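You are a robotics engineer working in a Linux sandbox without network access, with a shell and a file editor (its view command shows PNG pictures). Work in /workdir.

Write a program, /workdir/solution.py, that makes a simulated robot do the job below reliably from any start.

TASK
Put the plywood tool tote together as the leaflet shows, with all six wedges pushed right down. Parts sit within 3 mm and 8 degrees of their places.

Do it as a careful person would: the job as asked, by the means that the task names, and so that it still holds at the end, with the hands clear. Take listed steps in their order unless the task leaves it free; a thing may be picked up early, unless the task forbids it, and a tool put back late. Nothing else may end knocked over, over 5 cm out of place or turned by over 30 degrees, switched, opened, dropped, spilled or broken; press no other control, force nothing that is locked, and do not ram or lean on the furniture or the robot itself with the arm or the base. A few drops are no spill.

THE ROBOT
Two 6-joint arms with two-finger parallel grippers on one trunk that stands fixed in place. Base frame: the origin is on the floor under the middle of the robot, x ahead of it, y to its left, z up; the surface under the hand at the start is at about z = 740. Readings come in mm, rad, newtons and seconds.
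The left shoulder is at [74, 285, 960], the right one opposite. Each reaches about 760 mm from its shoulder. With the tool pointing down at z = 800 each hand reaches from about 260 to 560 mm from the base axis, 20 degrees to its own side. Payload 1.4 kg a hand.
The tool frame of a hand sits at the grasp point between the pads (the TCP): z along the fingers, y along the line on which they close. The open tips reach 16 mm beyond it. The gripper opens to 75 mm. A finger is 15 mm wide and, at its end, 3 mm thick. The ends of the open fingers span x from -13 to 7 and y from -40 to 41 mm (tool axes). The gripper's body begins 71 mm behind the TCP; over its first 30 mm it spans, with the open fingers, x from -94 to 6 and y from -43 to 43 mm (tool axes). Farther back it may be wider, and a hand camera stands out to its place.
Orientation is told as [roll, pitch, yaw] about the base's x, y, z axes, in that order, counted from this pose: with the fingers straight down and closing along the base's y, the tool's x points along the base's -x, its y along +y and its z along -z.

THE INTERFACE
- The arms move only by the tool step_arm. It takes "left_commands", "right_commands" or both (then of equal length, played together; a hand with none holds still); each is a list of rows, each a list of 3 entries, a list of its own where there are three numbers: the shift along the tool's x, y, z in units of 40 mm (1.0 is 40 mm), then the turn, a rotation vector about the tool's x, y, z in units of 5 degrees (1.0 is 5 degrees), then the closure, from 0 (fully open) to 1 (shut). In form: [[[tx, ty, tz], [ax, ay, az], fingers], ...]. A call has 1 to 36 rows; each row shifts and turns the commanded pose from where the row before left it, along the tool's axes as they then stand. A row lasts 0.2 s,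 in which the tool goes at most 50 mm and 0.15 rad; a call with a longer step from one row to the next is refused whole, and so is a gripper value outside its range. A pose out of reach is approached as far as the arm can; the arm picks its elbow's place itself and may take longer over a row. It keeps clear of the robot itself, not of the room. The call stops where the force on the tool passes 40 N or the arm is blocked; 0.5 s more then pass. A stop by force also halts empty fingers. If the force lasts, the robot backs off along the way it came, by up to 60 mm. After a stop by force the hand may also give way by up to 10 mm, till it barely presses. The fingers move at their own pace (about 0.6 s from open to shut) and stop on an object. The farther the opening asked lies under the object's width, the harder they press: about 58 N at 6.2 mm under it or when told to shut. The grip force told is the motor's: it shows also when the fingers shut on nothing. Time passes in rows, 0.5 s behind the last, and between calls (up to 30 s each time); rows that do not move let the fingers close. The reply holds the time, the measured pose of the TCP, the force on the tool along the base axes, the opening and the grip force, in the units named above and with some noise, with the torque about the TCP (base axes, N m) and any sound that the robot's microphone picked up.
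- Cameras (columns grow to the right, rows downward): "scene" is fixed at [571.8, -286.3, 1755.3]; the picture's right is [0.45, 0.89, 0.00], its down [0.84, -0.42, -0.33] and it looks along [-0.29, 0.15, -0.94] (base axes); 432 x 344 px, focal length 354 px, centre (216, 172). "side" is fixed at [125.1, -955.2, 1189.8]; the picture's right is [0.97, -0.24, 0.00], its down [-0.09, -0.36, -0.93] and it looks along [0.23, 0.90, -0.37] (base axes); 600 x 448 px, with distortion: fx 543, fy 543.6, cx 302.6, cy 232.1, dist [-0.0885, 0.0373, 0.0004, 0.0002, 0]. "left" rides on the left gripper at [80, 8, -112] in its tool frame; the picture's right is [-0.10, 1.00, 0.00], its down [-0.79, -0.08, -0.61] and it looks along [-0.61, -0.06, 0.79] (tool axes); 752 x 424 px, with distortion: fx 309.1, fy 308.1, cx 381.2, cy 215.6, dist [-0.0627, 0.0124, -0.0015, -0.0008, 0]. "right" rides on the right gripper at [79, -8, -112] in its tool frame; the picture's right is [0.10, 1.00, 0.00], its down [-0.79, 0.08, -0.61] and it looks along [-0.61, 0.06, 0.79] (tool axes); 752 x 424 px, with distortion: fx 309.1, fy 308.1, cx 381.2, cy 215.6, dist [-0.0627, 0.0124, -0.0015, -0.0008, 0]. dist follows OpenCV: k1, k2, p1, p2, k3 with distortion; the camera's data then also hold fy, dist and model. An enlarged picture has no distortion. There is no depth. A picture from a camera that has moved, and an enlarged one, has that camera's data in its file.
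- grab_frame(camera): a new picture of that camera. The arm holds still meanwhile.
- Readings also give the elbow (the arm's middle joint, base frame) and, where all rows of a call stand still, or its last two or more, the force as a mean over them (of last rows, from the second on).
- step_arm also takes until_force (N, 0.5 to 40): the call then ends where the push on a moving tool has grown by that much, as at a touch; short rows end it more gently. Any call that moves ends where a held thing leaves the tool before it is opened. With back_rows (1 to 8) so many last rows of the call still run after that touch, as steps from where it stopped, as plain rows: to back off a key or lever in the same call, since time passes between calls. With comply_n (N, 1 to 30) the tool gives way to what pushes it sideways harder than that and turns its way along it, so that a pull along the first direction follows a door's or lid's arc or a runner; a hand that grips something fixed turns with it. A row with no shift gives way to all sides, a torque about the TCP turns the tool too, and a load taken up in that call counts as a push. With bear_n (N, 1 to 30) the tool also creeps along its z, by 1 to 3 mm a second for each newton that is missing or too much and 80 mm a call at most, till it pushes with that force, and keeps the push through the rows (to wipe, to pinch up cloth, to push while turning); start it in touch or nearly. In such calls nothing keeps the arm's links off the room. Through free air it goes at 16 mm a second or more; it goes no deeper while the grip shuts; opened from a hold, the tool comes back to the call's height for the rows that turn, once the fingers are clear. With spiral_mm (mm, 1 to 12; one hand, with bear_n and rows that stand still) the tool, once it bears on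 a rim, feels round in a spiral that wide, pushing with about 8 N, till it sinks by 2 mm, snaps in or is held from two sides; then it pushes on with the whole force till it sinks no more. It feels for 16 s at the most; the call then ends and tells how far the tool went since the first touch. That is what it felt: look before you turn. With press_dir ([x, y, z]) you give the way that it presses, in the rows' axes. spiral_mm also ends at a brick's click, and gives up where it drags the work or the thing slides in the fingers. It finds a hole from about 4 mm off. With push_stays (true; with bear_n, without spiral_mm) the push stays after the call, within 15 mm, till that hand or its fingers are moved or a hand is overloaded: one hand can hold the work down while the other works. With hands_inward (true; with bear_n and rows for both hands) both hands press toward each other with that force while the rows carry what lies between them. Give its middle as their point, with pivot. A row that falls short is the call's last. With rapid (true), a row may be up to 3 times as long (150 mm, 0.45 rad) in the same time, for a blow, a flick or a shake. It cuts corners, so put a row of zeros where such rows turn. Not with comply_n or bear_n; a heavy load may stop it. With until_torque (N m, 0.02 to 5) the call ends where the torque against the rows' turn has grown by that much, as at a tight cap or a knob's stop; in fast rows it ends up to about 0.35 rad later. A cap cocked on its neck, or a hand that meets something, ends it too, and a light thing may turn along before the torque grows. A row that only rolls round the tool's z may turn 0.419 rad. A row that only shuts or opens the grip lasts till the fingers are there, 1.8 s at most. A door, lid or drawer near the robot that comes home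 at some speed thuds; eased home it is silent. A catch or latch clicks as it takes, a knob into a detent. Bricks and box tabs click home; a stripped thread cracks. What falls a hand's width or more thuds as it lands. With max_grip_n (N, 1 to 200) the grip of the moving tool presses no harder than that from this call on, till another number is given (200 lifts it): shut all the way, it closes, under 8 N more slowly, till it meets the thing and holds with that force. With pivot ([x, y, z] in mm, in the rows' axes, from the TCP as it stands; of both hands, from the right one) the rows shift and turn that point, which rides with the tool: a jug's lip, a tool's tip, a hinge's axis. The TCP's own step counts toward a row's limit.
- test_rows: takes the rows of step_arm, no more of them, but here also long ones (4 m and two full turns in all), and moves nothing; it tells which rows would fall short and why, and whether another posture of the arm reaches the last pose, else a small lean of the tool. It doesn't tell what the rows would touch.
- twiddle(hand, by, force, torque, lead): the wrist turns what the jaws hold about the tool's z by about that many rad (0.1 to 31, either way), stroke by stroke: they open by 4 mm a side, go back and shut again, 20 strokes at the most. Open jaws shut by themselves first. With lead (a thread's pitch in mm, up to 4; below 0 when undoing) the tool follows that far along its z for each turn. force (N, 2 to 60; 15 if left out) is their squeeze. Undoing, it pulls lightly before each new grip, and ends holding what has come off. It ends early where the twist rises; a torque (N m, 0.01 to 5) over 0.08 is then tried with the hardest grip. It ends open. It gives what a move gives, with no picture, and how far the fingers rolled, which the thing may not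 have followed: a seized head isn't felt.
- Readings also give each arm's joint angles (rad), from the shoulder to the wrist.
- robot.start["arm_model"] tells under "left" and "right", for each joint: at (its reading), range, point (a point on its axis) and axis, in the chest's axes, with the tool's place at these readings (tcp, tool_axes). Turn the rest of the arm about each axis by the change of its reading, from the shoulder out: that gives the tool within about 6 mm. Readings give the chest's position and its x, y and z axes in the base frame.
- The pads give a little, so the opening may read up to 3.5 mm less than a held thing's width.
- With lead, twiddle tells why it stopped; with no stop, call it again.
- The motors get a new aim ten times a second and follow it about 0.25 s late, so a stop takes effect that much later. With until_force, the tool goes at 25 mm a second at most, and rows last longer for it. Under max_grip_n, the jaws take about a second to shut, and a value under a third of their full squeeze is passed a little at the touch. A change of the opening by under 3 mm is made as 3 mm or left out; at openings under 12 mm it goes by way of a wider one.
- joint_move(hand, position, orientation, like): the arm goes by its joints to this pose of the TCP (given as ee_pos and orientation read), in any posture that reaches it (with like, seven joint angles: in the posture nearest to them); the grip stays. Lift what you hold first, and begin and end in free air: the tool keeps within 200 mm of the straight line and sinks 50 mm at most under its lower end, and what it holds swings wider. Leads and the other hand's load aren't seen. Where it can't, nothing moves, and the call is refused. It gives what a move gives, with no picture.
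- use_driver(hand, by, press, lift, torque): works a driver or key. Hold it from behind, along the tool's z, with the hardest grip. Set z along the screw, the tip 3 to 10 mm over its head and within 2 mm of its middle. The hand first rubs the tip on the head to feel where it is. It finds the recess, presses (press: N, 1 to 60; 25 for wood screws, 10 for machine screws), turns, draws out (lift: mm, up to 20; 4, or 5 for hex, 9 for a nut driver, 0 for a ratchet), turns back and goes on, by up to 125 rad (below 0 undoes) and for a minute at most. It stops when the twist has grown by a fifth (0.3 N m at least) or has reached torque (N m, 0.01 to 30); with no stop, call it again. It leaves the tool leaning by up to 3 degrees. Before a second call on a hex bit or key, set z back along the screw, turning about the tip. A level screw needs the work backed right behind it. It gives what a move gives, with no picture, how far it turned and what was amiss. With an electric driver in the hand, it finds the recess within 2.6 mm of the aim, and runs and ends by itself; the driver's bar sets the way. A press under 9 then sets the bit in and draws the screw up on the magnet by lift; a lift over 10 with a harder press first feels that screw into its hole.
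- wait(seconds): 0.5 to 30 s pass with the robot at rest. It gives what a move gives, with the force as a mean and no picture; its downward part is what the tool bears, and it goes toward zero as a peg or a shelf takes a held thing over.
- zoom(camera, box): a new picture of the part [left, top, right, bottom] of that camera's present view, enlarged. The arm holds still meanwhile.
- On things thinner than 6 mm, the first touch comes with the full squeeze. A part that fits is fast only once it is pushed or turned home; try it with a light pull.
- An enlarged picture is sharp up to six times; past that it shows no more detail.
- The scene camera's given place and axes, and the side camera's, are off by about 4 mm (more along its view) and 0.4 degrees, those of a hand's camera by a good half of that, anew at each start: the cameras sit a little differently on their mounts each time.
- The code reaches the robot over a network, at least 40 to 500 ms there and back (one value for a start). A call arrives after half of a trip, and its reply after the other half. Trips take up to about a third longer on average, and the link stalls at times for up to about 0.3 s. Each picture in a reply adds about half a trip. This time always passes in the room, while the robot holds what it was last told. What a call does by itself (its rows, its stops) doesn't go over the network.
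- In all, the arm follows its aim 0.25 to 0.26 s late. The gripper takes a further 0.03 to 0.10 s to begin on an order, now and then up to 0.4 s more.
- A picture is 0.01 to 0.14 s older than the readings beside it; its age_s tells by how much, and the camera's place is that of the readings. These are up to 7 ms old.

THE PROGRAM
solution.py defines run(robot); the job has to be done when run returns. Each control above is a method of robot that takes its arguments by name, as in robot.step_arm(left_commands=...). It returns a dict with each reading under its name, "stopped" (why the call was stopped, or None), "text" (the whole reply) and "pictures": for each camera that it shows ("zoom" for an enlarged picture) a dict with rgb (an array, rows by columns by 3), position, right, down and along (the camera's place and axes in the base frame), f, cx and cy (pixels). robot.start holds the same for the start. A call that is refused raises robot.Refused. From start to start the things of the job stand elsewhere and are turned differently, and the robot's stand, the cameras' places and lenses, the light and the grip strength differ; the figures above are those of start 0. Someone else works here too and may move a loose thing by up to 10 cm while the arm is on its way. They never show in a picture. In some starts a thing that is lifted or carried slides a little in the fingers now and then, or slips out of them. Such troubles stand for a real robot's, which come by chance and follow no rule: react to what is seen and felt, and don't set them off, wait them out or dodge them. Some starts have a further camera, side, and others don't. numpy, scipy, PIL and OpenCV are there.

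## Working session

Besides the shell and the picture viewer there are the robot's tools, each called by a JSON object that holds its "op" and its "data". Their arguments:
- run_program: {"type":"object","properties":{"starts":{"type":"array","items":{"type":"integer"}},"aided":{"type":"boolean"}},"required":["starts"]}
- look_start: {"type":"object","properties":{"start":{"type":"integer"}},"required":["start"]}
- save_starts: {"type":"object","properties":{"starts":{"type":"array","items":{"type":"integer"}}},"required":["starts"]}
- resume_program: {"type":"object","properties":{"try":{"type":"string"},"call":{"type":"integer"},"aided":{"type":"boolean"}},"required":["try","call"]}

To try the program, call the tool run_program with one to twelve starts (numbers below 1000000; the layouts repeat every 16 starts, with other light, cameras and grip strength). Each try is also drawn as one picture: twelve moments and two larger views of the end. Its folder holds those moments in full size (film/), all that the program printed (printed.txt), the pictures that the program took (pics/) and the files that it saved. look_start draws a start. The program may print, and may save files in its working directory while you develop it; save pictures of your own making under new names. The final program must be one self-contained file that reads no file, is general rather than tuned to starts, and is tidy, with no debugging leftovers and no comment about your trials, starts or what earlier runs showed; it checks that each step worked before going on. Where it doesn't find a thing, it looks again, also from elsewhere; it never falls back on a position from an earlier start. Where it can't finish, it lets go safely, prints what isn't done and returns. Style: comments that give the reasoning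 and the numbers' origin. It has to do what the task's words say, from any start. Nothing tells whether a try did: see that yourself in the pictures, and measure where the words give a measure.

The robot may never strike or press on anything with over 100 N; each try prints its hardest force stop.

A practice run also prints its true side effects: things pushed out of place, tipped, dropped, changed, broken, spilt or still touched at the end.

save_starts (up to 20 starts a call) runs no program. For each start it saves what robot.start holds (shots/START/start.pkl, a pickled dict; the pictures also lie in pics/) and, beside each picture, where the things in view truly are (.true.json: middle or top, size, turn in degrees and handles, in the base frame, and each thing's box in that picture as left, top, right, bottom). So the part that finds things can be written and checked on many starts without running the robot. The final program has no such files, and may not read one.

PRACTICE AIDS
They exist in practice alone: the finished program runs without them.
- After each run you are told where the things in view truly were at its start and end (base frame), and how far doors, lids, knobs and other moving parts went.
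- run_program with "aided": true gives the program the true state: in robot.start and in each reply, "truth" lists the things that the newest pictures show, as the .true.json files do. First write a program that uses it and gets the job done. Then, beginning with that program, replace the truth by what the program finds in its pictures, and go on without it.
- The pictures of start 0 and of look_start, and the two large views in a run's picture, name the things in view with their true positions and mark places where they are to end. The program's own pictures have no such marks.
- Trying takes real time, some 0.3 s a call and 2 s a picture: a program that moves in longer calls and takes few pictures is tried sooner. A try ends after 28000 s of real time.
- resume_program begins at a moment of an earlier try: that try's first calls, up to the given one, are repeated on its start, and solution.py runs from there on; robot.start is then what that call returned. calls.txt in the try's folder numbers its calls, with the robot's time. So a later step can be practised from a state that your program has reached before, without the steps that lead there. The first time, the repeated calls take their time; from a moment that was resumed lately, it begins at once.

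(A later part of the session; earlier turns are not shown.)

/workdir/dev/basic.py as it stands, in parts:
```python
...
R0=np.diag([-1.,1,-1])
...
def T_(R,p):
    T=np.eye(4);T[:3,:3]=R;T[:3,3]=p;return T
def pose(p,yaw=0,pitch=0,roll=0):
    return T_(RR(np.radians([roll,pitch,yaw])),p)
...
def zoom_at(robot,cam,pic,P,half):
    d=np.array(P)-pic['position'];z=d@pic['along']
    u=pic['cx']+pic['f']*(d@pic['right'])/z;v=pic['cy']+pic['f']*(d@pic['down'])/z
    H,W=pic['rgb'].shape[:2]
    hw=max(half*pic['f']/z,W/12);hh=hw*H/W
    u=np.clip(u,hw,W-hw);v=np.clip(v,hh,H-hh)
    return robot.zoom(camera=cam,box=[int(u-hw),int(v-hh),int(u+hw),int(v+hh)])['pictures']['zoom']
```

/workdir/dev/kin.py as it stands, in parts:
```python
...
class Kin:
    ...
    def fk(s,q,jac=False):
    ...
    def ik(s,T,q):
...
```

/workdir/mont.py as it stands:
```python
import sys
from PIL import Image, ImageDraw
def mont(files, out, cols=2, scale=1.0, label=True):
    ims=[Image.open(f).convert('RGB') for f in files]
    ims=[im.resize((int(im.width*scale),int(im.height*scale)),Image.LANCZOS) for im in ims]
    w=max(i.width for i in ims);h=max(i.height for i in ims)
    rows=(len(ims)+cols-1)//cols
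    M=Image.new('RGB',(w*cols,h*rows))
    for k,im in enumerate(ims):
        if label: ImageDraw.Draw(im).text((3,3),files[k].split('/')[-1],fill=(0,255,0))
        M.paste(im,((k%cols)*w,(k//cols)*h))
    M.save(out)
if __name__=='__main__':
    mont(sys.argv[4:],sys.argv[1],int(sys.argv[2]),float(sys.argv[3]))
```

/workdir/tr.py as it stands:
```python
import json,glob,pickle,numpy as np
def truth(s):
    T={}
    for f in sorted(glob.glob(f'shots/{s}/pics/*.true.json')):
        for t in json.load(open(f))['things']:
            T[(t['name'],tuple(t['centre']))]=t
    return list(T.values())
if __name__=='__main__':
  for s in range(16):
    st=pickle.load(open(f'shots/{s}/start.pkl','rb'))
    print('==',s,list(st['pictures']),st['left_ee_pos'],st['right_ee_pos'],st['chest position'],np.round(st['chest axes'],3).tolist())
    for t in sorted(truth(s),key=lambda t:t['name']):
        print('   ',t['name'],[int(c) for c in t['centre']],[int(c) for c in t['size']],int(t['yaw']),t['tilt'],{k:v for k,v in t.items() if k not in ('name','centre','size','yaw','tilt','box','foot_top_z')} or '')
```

View /workdir/tmp/m1.png

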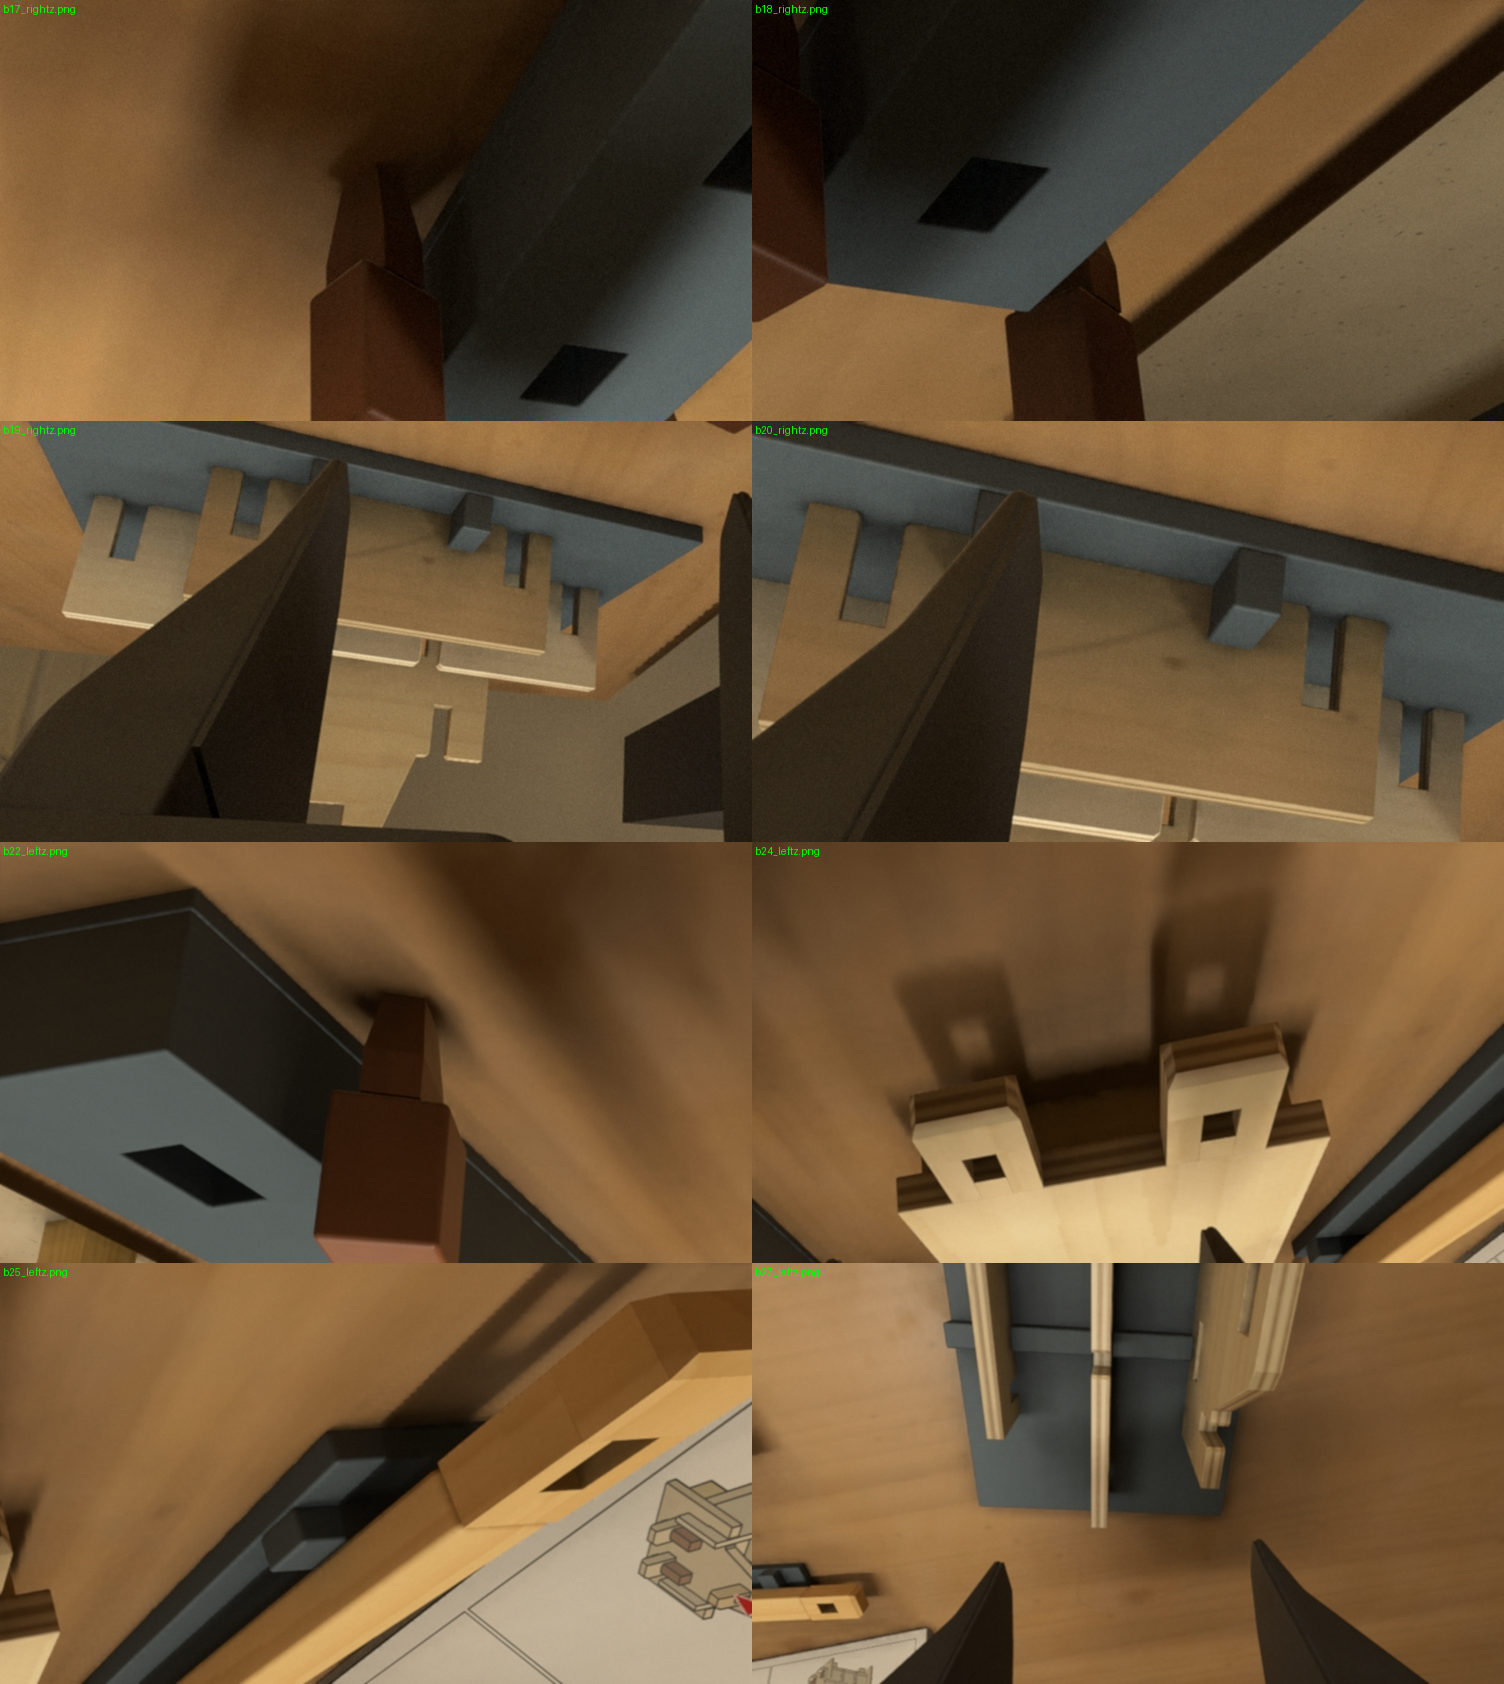

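View /workdir/tmp/m2.png

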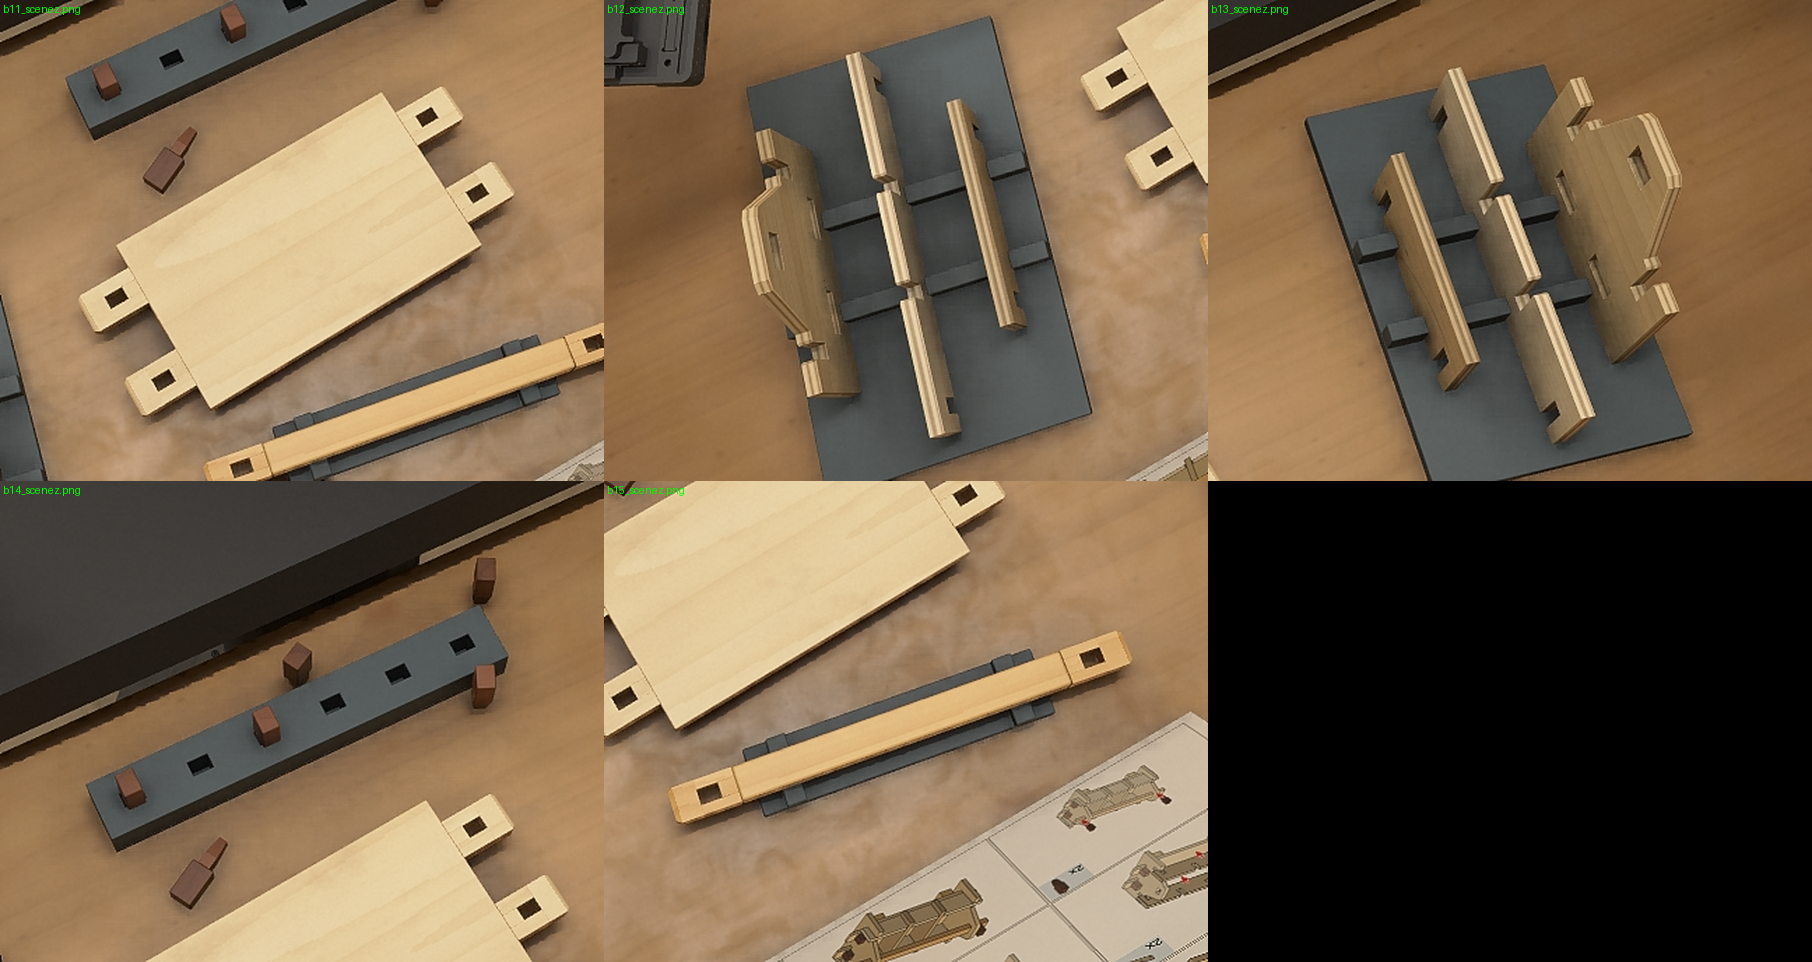

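```bash
cd /workdir && cat > dev/ortho.py <<'EOF'
import numpy as np, cv2, pickle
def proj(p,P):
    d=P-p['position'];z=d@p['along']
    return np.stack([p['cx']+p['f']*(d@p['right'])/z-.5,p['cy']+p['f']*(d@p['down'])/z-.5],-1)
def ortho(p,O,U,V,ur,vr,s=5,grid=10):
    u=np.arange(ur[0],ur[1],1/s);v=np.arange(vr[1],vr[0],-1/s)
    P=np.array(O)+u[None,:,None]*np.array(U)+v[:,None,None]*np.array(V)
    m=proj(p,P).astype(np.float32)
    im=cv2.remap(p['rgb'],m[...,0],m[...,1],cv2.INTER_CUBIC)
    im=(255*(im/255.)**.75).astype(np.uint8)
    for a in range(int(np.ceil(ur[0]/grid))*grid,ur[1],grid):
        for b in range(int(np.ceil(vr[0]/grid))*grid,vr[1],grid):
            x=int(round((a-ur[0])*s));y=int(round((vr[1]-b)*s));cv2.circle(im,(x,y),1,(0,255,255),-1)
        cv2.putText(im,str(a),(int((a-ur[0])*s)-8,10),0,.35,(0,255,0))
    for b in range(int(np.ceil(vr[0]/grid))*grid,vr[1],grid): cv2.putText(im,str(b),(0,int((vr[1]-b)*s)+3),0,.35,(0,255,0))
    return im
def dirs(y):
    y=np.radians(y);return np.array([np.cos(y),np.sin(y),0]),np.array([-np.sin(y),np.cos(y),0])
Z=np.array([0,0,1.])
EOF
python3 - <<'EOF'
import sys; sys.path.insert(0,'dev')
from ortho import *
from PIL import Image
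b=[x[1] for x in pickle.load(open('runs/005_start0/log.pkl','rb'))]
U,N=dirs(-9)
Image.fromarray(ortho(b[1],np.array([379,-508,749])-4.5*N,U,Z,(-90,90),(-10,160),5)).save('tmp/o1.png')
U,N=dirs(-85)
Image.fromarray(ortho(b[11],np.array([372,-170,776]),U,N,(-145,145),(-70,70),5)).save('tmp/o2.png')
EOF
python3 - <<'EOF'
from PIL import Image
a=Image.open('/workdir/tmp/o1.png');b=Image.open('/workdir/tmp/o2.png')
M=Image.new('RGB',(max(a.width,b.width),a.height+b.height));M.paste(a,(0,0));M.paste(b,(0,a.height));M.save('/workdir/tmp/m1.png')
EOF
```

```text
(no output)
```

View /workdir/tmp/m1.png

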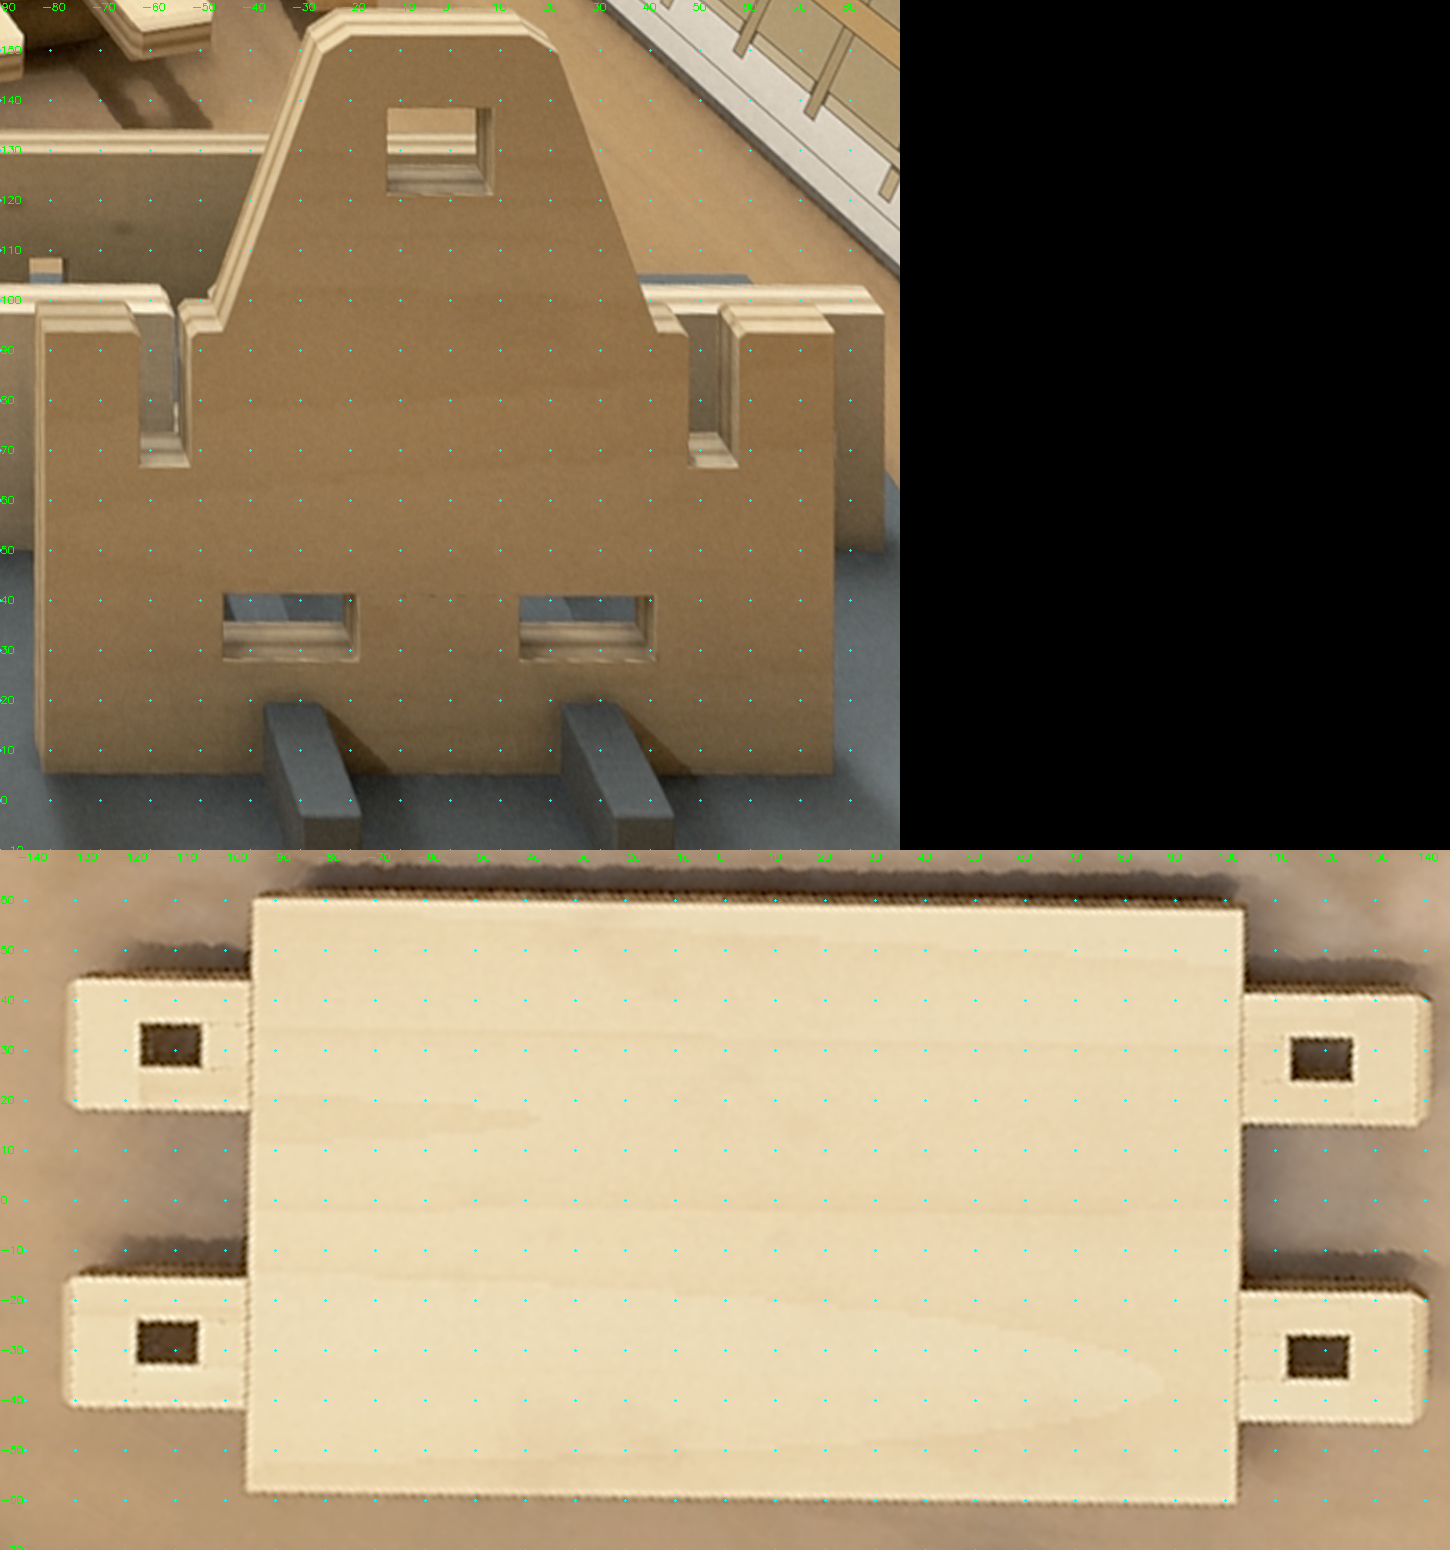

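```bash
cd /workdir && python3 - <<'EOF'
import sys; sys.path.insert(0,'dev')
from ortho import *
from PIL import Image
import json
b=[x[1] for x in pickle.load(open('runs/005_start0/log.pkl','rb'))]
a=[x[1] for x in pickle.load(open('runs/004_start0/log.pkl','rb'))]
def ld(f):
    p={k:np.array(v) if isinstance(v,list) else v for k,v in json.load(open(f+'.json')).items()};p['rgb']=np.array(Image.open(f+'.png').convert('RGB'));return p
z6=ld('runs/002_start0/pics/006_zoom')
ims=[]
U,N=dirs(-12)
ims.append(ortho(b[4],np.array([350,205,749])-4.5*N,U,Z,(-135,135),(-5,70),5))
ims.append(ortho(z6,np.array([338,151,749])-4.5*N,U,Z,(-135,135),(-15,70),5))
U,N=dirs(-97)
ims.append(ortho(b[15],np.array([495,-148,775]),U,N,(-145,145),(-25,25),5))
ims.append(ortho(b[15],np.array([495,-148,749]),U,N,(-145,145),(-30,30),5))
U,N=dirs(-90)
ims.append(ortho(b[14],np.array([220,-120,768]),U,N,(-145,145),(-25,25),5))
M=Image.new('RGB',(max(i.shape[1] for i in ims),sum(i.shape[0] for i in ims)));y=0
for i in ims: M.paste(Image.fromarray(i),(0,y));y+=i.shape[0]
M.save('tmp/m1.png')
EOF
```

```text
(no output)
```

View /workdir/tmp/m1.png

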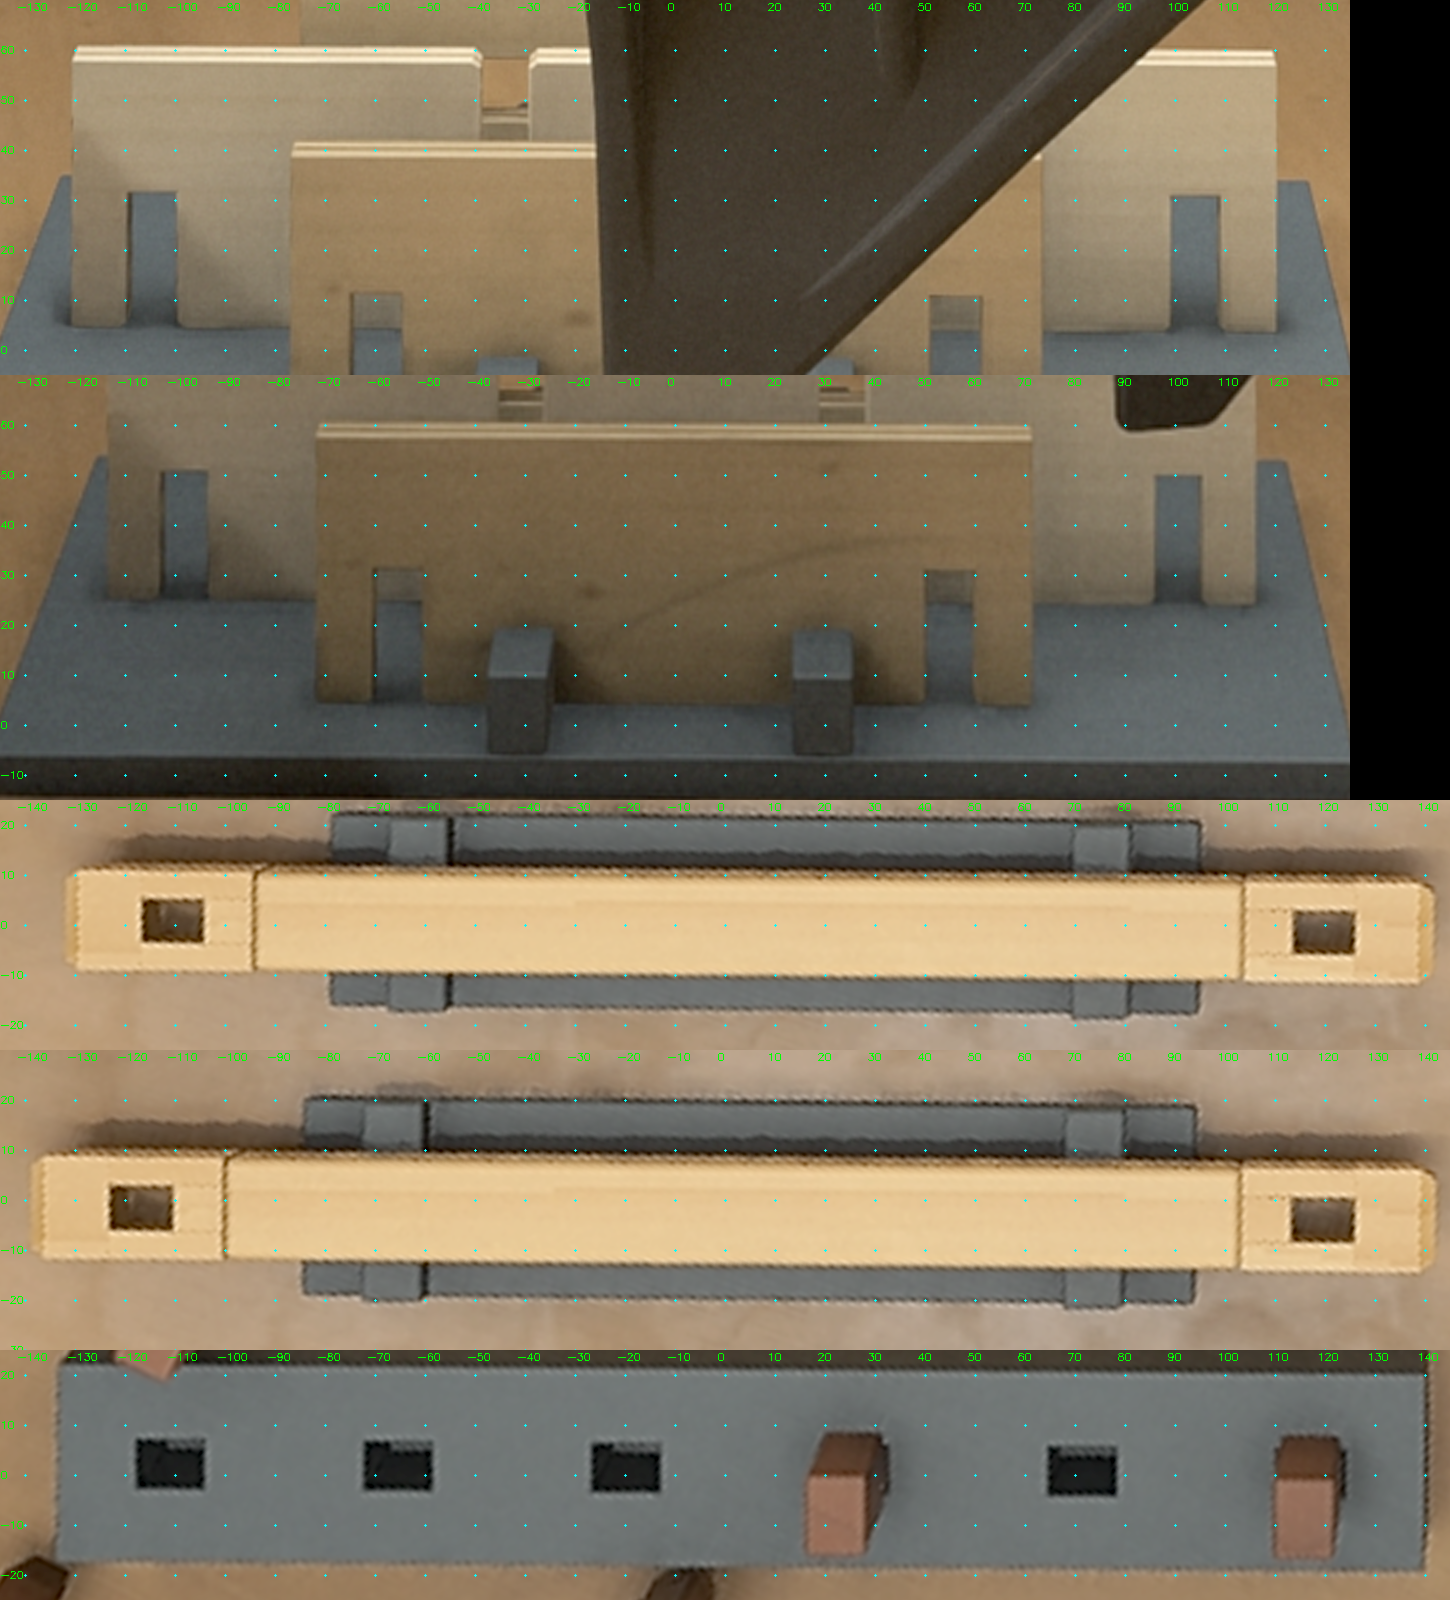

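```bash
cd /workdir
cat > solution.py <<'EOF'
import sys; sys.path.insert(0,'/workdir/dev')
from basic import *
from kin import *
def run(robot):
    st=robot.start
    K={s:Kin(st['arm_model'][s],np.array(st['chest position'])) for s in('left','right')}
    truth={}
    for t in st['truth']: truth.setdefault(t['name'],[]).append(t)
    F=np.array(truth['tote floor'][0]['centre'])
    log=[];rng=np.random.default_rng(1)
    def jm(side,T):
        o=Rot.from_matrix(T[:3,:3]@R0.T).as_euler('xyz')
        t=time.time()
        r=robot.joint_move(hand=side,position=list(T[:3,3]),orientation=list(o))
        for i in range(1): r2=robot.wait(seconds=0.5)
        return r,r2
    def snap(side,T,rr,tag):
        p=robot.grab_frame(camera=side)['pictures'][side]
        log.append(dict(side=side,cmd=T.copy(),r0=rr[0],r=rr[1],p=p,tag=tag))
    park={'left':pose([150,560,1000],70),'right':pose([150,-560,1000],-70)}
    for s in park: jm(s,park[s])
    p=robot.grab_frame(camera='scene')['pictures']['scene'];scene=[p]
    for t in st['truth']:
        if t['name'] in('tote floor','tote side','wedge block','handle bar'): scene.append(zoom_at(robot,'scene',p,t['centre'],200))
    for side,sg in (('right',-1),('left',1)):
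        k=K[side];n=0
        while n<22:
            tgt=F+[rng.uniform(-120,30),sg*rng.uniform(-50,300),0]
            yaw=rng.uniform(-100,100);Rm=Rot.from_rotvec(np.radians([-sg*rng.uniform(-10,40),-rng.uniform(-5,30),0])).as_matrix()@pose([0,0,0],yaw)[:3,:3]
            T=T_(Rm,[0,0,0]);a=Rm@np.array([-.61,0,.79]);
            if a[2]>-.55: continue
            T[:3,3]=tgt-a*rng.uniform(190,230)/-a[2]
            if T[0,3]<230 or T[0,3]>F[0]+20: continue
            q,e=k.ik(T,k.q0)
            if e>.3 or min((q-k.lim[:,0]).min(),(k.lim[:,1]-q).min())<.1: continue
            try: rr=jm(side,T)
            except robot.Refused as ex: print('refused',ex); continue
            snap(side,T,rr,'pose');n+=1
            if n%5==0:
                for d in (1,-1):
                    jm(side,k.fk(q+d*.06*np.ones(6)));snap(side,T,jm(side,T),f'from{d}')
        jm(side,park[side])
    pickle.dump(dict(log=log,scene=scene,start=st),open('log.pkl','wb'))
    print(log[0]['r0']['text'][:300])
EOF
```

```text
(no output)
```

{"op": "run_program", "data": {"starts": [0,4,7], "aided": true}}

```text
start 0: the program ran to its end; ended at 213 s after 226 calls; force stops 0; side effects: none; picture: runs/006_start0/film.png
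truly, at the start (base frame, mm): tote floor middle [372.0, -170.0, 758.0], turned -85.0 degrees; handle bar middle [495.0, -148.0, 767.0], turned -97.0 degrees; tote end middle [362.0, 258.0, 824.0], turned -12.0 degrees; tote side middle [350.0, 205.0, 776.0], turned -12.0 degrees; tote divider middle [338.0, 151.0, 776.0], turned -12.0 degrees; tote end middle [379.0, -508.0, 824.0], turned -9.0 degrees; tote side middle [387.0, -454.0, 776.0], turned -9.0 degrees; tote divider middle [396.0, -399.0, 776.0], turned -9.0 degrees; wedge middle [187.0, 28.0, 763.0], turned -118.0 degrees; wedge middle [252.0, -7.0, 763.0], turned -114.0 degrees; wedge middle [188.0, -106.0, 763.0], turned 28.0 degrees; wedge middle [220.0, -143.0, 770.0], turned -90.0 degrees; wedge middle [276.0, -216.0, 746.0], turned -10.0 degrees; wedge middle [220.0, -235.0, 770.0], turned -90.0 degrees; right panel holder middle [387.0, -454.0, 752.0], turned -99.0 degrees; wedge block middle [220.0, -120.0, 754.0], turned -90.0 degrees
truly, at the end (base frame, mm): tote floor middle [372.0, -170.0, 758.0], turned -85.0 degrees; handle bar middle [495.0, -148.0, 767.0], turned -97.0 degrees; tote end middle [362.0, 258.0, 824.0], turned -12.0 degrees; tote side middle [350.0, 205.0, 776.0], turned -12.0 degrees; tote divider middle [338.0, 151.0, 776.0], turned -12.0 degrees; tote end middle [379.0, -508.0, 824.0], turned -9.0 degrees; tote side middle [387.0, -454.0, 776.0], turned -9.0 degrees; tote divider middle [396.0, -399.0, 776.0], turned -9.0 degrees; wedge middle [187.0, 28.0, 763.0], turned -118.0 degrees; wedge middle [252.0, -7.0, 763.0], turned -114.0 degrees; wedge middle [188.0, -106.0, 763.0], turned 28.0 degrees; wedge middle [220.0, -143.0, 770.0], turned -90.0 degrees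; wedge middle [276.0, -216.0, 746.0], turned -10.0 degrees; wedge middle [220.0, -235.0, 770.0], turned -90.0 degrees; right panel holder middle [387.0, -454.0, 752.0], turned -99.0 degrees
time: 9.6
left_ee_pos: [150.5, 563.5, 998.7]
left_orientation: [0.011, -0.003, 1.222]
left_wrist_force: [1.0, 2.3, 0.6]
left_torque: [0.02, 0.01, 0.0]
left_finger_gap: 75.0
left_gripper_force: 0.0
left_joint angles: [-1.232, 0.192, 0.0, 1.539, 1.407, 1.581, -0.009]
left_elbow: [82.9, 367.0, 1219.1]

start 4: the program ran to its end; ended at 268 s after 226 calls; force stops 0; side effects: none; picture: runs/006_start4/film.png
truly, at the start (base frame, mm): tote floor middle [551.0, 43.0, 758.0], turned -85.0 degrees; handle bar middle [688.0, -6.0, 767.0], turned -88.0 degrees; tote end middle [537.0, 384.0, 824.0], turned 0.0 degrees; tote side middle [537.0, 329.0, 776.0], turned 0.0 degrees; tote divider middle [537.0, 274.0, 776.0], turned 0.0 degrees; tote end middle [571.0, -401.0, 824.0], turned 12.0 degrees; tote side middle [560.0, -348.0, 776.0], turned 12.0 degrees; tote divider middle [549.0, -294.0, 776.0], turned 12.0 degrees; wedge middle [451.0, 124.0, 763.0], turned 41.0 degrees; wedge middle [448.0, 28.0, 763.0], turned 16.0 degrees; wedge middle [450.0, -19.0, 763.0], turned -17.0 degrees; wedge middle [418.0, -16.0, 770.0], turned -89.0 degrees; wedge middle [454.0, -90.0, 763.0], turned -28.0 degrees; wedge middle [419.0, -108.0, 770.0], turned -89.0 degrees; wedge block middle [418.0, 7.0, 754.0], turned -89.0 degrees; left panel holder middle [537.0, 329.0, 752.0], turned -90.0 degrees
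truly, at the end (base frame, mm): tote floor middle [551.0, 43.0, 758.0], turned -85.0 degrees; handle bar middle [688.0, -6.0, 767.0], turned -88.0 degrees; tote end middle [537.0, 384.0, 824.0], turned 0.0 degrees; tote side middle [537.0, 329.0, 776.0], turned 0.0 degrees; tote divider middle [537.0, 274.0, 776.0], turned 0.0 degrees; tote end middle [571.0, -401.0, 824.0], turned 12.0 degrees; tote side middle [560.0, -348.0, 776.0], turned 12.0 degrees; tote divider middle [549.0, -294.0, 776.0], turned 12.0 degrees; wedge middle [451.0, 124.0, 763.0], turned 41.0 degrees; wedge middle [448.0, 28.0, 763.0], turned 16.0 degrees; wedge middle [450.0, -19.0, 763.0], turned -17.0 degrees; wedge middle [418.0, -16.0, 770.0], turned -89.0 degrees; wedge middle [454.0, -90.0, 763.0], turned -28.0 degrees; wedge middle [419.0, -108.0, 770.0], turned -89.0 degrees
time: 11.8
left_ee_pos: [150.1, 562.2, 998.5]
left_orientation: [0.01, 0.0, 1.22]
left_wrist_force: [0.9, 1.0, -0.5]
left_torque: [0.01, 0.02, 0.03]
left_finger_gap: 75.0
left_gripper_force: 0.1
left_joint angles: [-1.232, 0.19, 0.0, 1.545, 1.408, 1.581, -0.01]
left_elbow: [83.1, 366.0, 1219.0]
righ

start 7: the program ran to its end; ended at 212 s after 226 calls; force stops 0; side effects: none; picture: runs/006_start7/film.png
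truly, at the start (base frame, mm): tote floor middle [515.0, 58.0, 758.0], turned 93.0 degrees; handle bar middle [665.0, 26.0, 767.0], turned -86.0 degrees; tote end middle [492.0, 438.0, 824.0], turned 13.0 degrees; tote side middle [504.0, 384.0, 776.0], turned 13.0 degrees; tote divider middle [516.0, 330.0, 776.0], turned 13.0 degrees; tote end middle [528.0, -356.0, 824.0], turned 21.0 degrees; tote side middle [508.0, -305.0, 776.0], turned 21.0 degrees; tote divider middle [488.0, -253.0, 776.0], turned 21.0 degrees; wedge middle [371.0, 150.0, 770.0], turned -83.0 degrees; wedge middle [377.0, 105.0, 770.0], turned -83.0 degrees; wedge middle [382.0, 59.0, 770.0], turned -83.0 degrees; wedge middle [388.0, 13.0, 770.0], turned -83.0 degrees; wedge middle [393.0, -32.0, 770.0], turned -83.0 degrees; wedge middle [399.0, -78.0, 770.0], turned -83.0 degrees; wedge block middle [385.0, 36.0, 754.0], turned -83.0 degrees; left panel holder middle [504.0, 384.0, 752.0], turned -77.0 degrees
truly, at the end (base frame, mm): tote floor middle [515.0, 58.0, 758.0], turned 93.0 degrees; handle bar middle [665.0, 26.0, 767.0], turned -86.0 degrees; tote end middle [492.0, 438.0, 824.0], turned 13.0 degrees; tote side middle [504.0, 384.0, 776.0], turned 13.0 degrees; tote divider middle [516.0, 330.0, 776.0], turned 13.0 degrees; tote end middle [528.0, -356.0, 824.0], turned 21.0 degrees; tote side middle [508.0, -305.0, 776.0], turned 21.0 degrees; tote divider middle [488.0, -253.0, 776.0], turned 21.0 degrees; wedge middle [371.0, 150.0, 770.0], turned -83.0 degrees; wedge middle [377.0, 105.0, 770.0], turned -83.0 degrees; wedge middle [382.0, 59.0, 770.0], turned -83.0 degrees; wedge middle [388.0, 13.0, 770.0], turned -83.0 degrees; wedge middle [393.0, -32.0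, 770.0], turned -83.0 degrees; wedge middle [399.0, -78.0, 770.0], turned -83.0 degrees; plywood spacer middle [149.0, -953.0, 931.0], turned 92.0 degrees; plywood spacer middle [150.0, -977.0, 960.0], turned 92.0 degrees
time: 8.7
left_ee_pos: [149.4, 559.8, 999.6]
left_orientation: [0.01, -0.002, 1.222]
left_wrist_force: [0.1, -1.8, -1.1]
left_torque: [0.02, 0.03, 0.0]
left_finger_gap: 75.1
left_gripper_force: 0.1
left_joint angles: [-1.232, 0.178, 0.0, 1.553, 1.408, 1.581, -0.01]
left_elbow: [82.1, 362.9, 1219.9]
```

```bash
ls /workdir/runs
```

```text
002_start0
003_start0
004_start0
005_start0
006_start0
006_start4
006_start7
```

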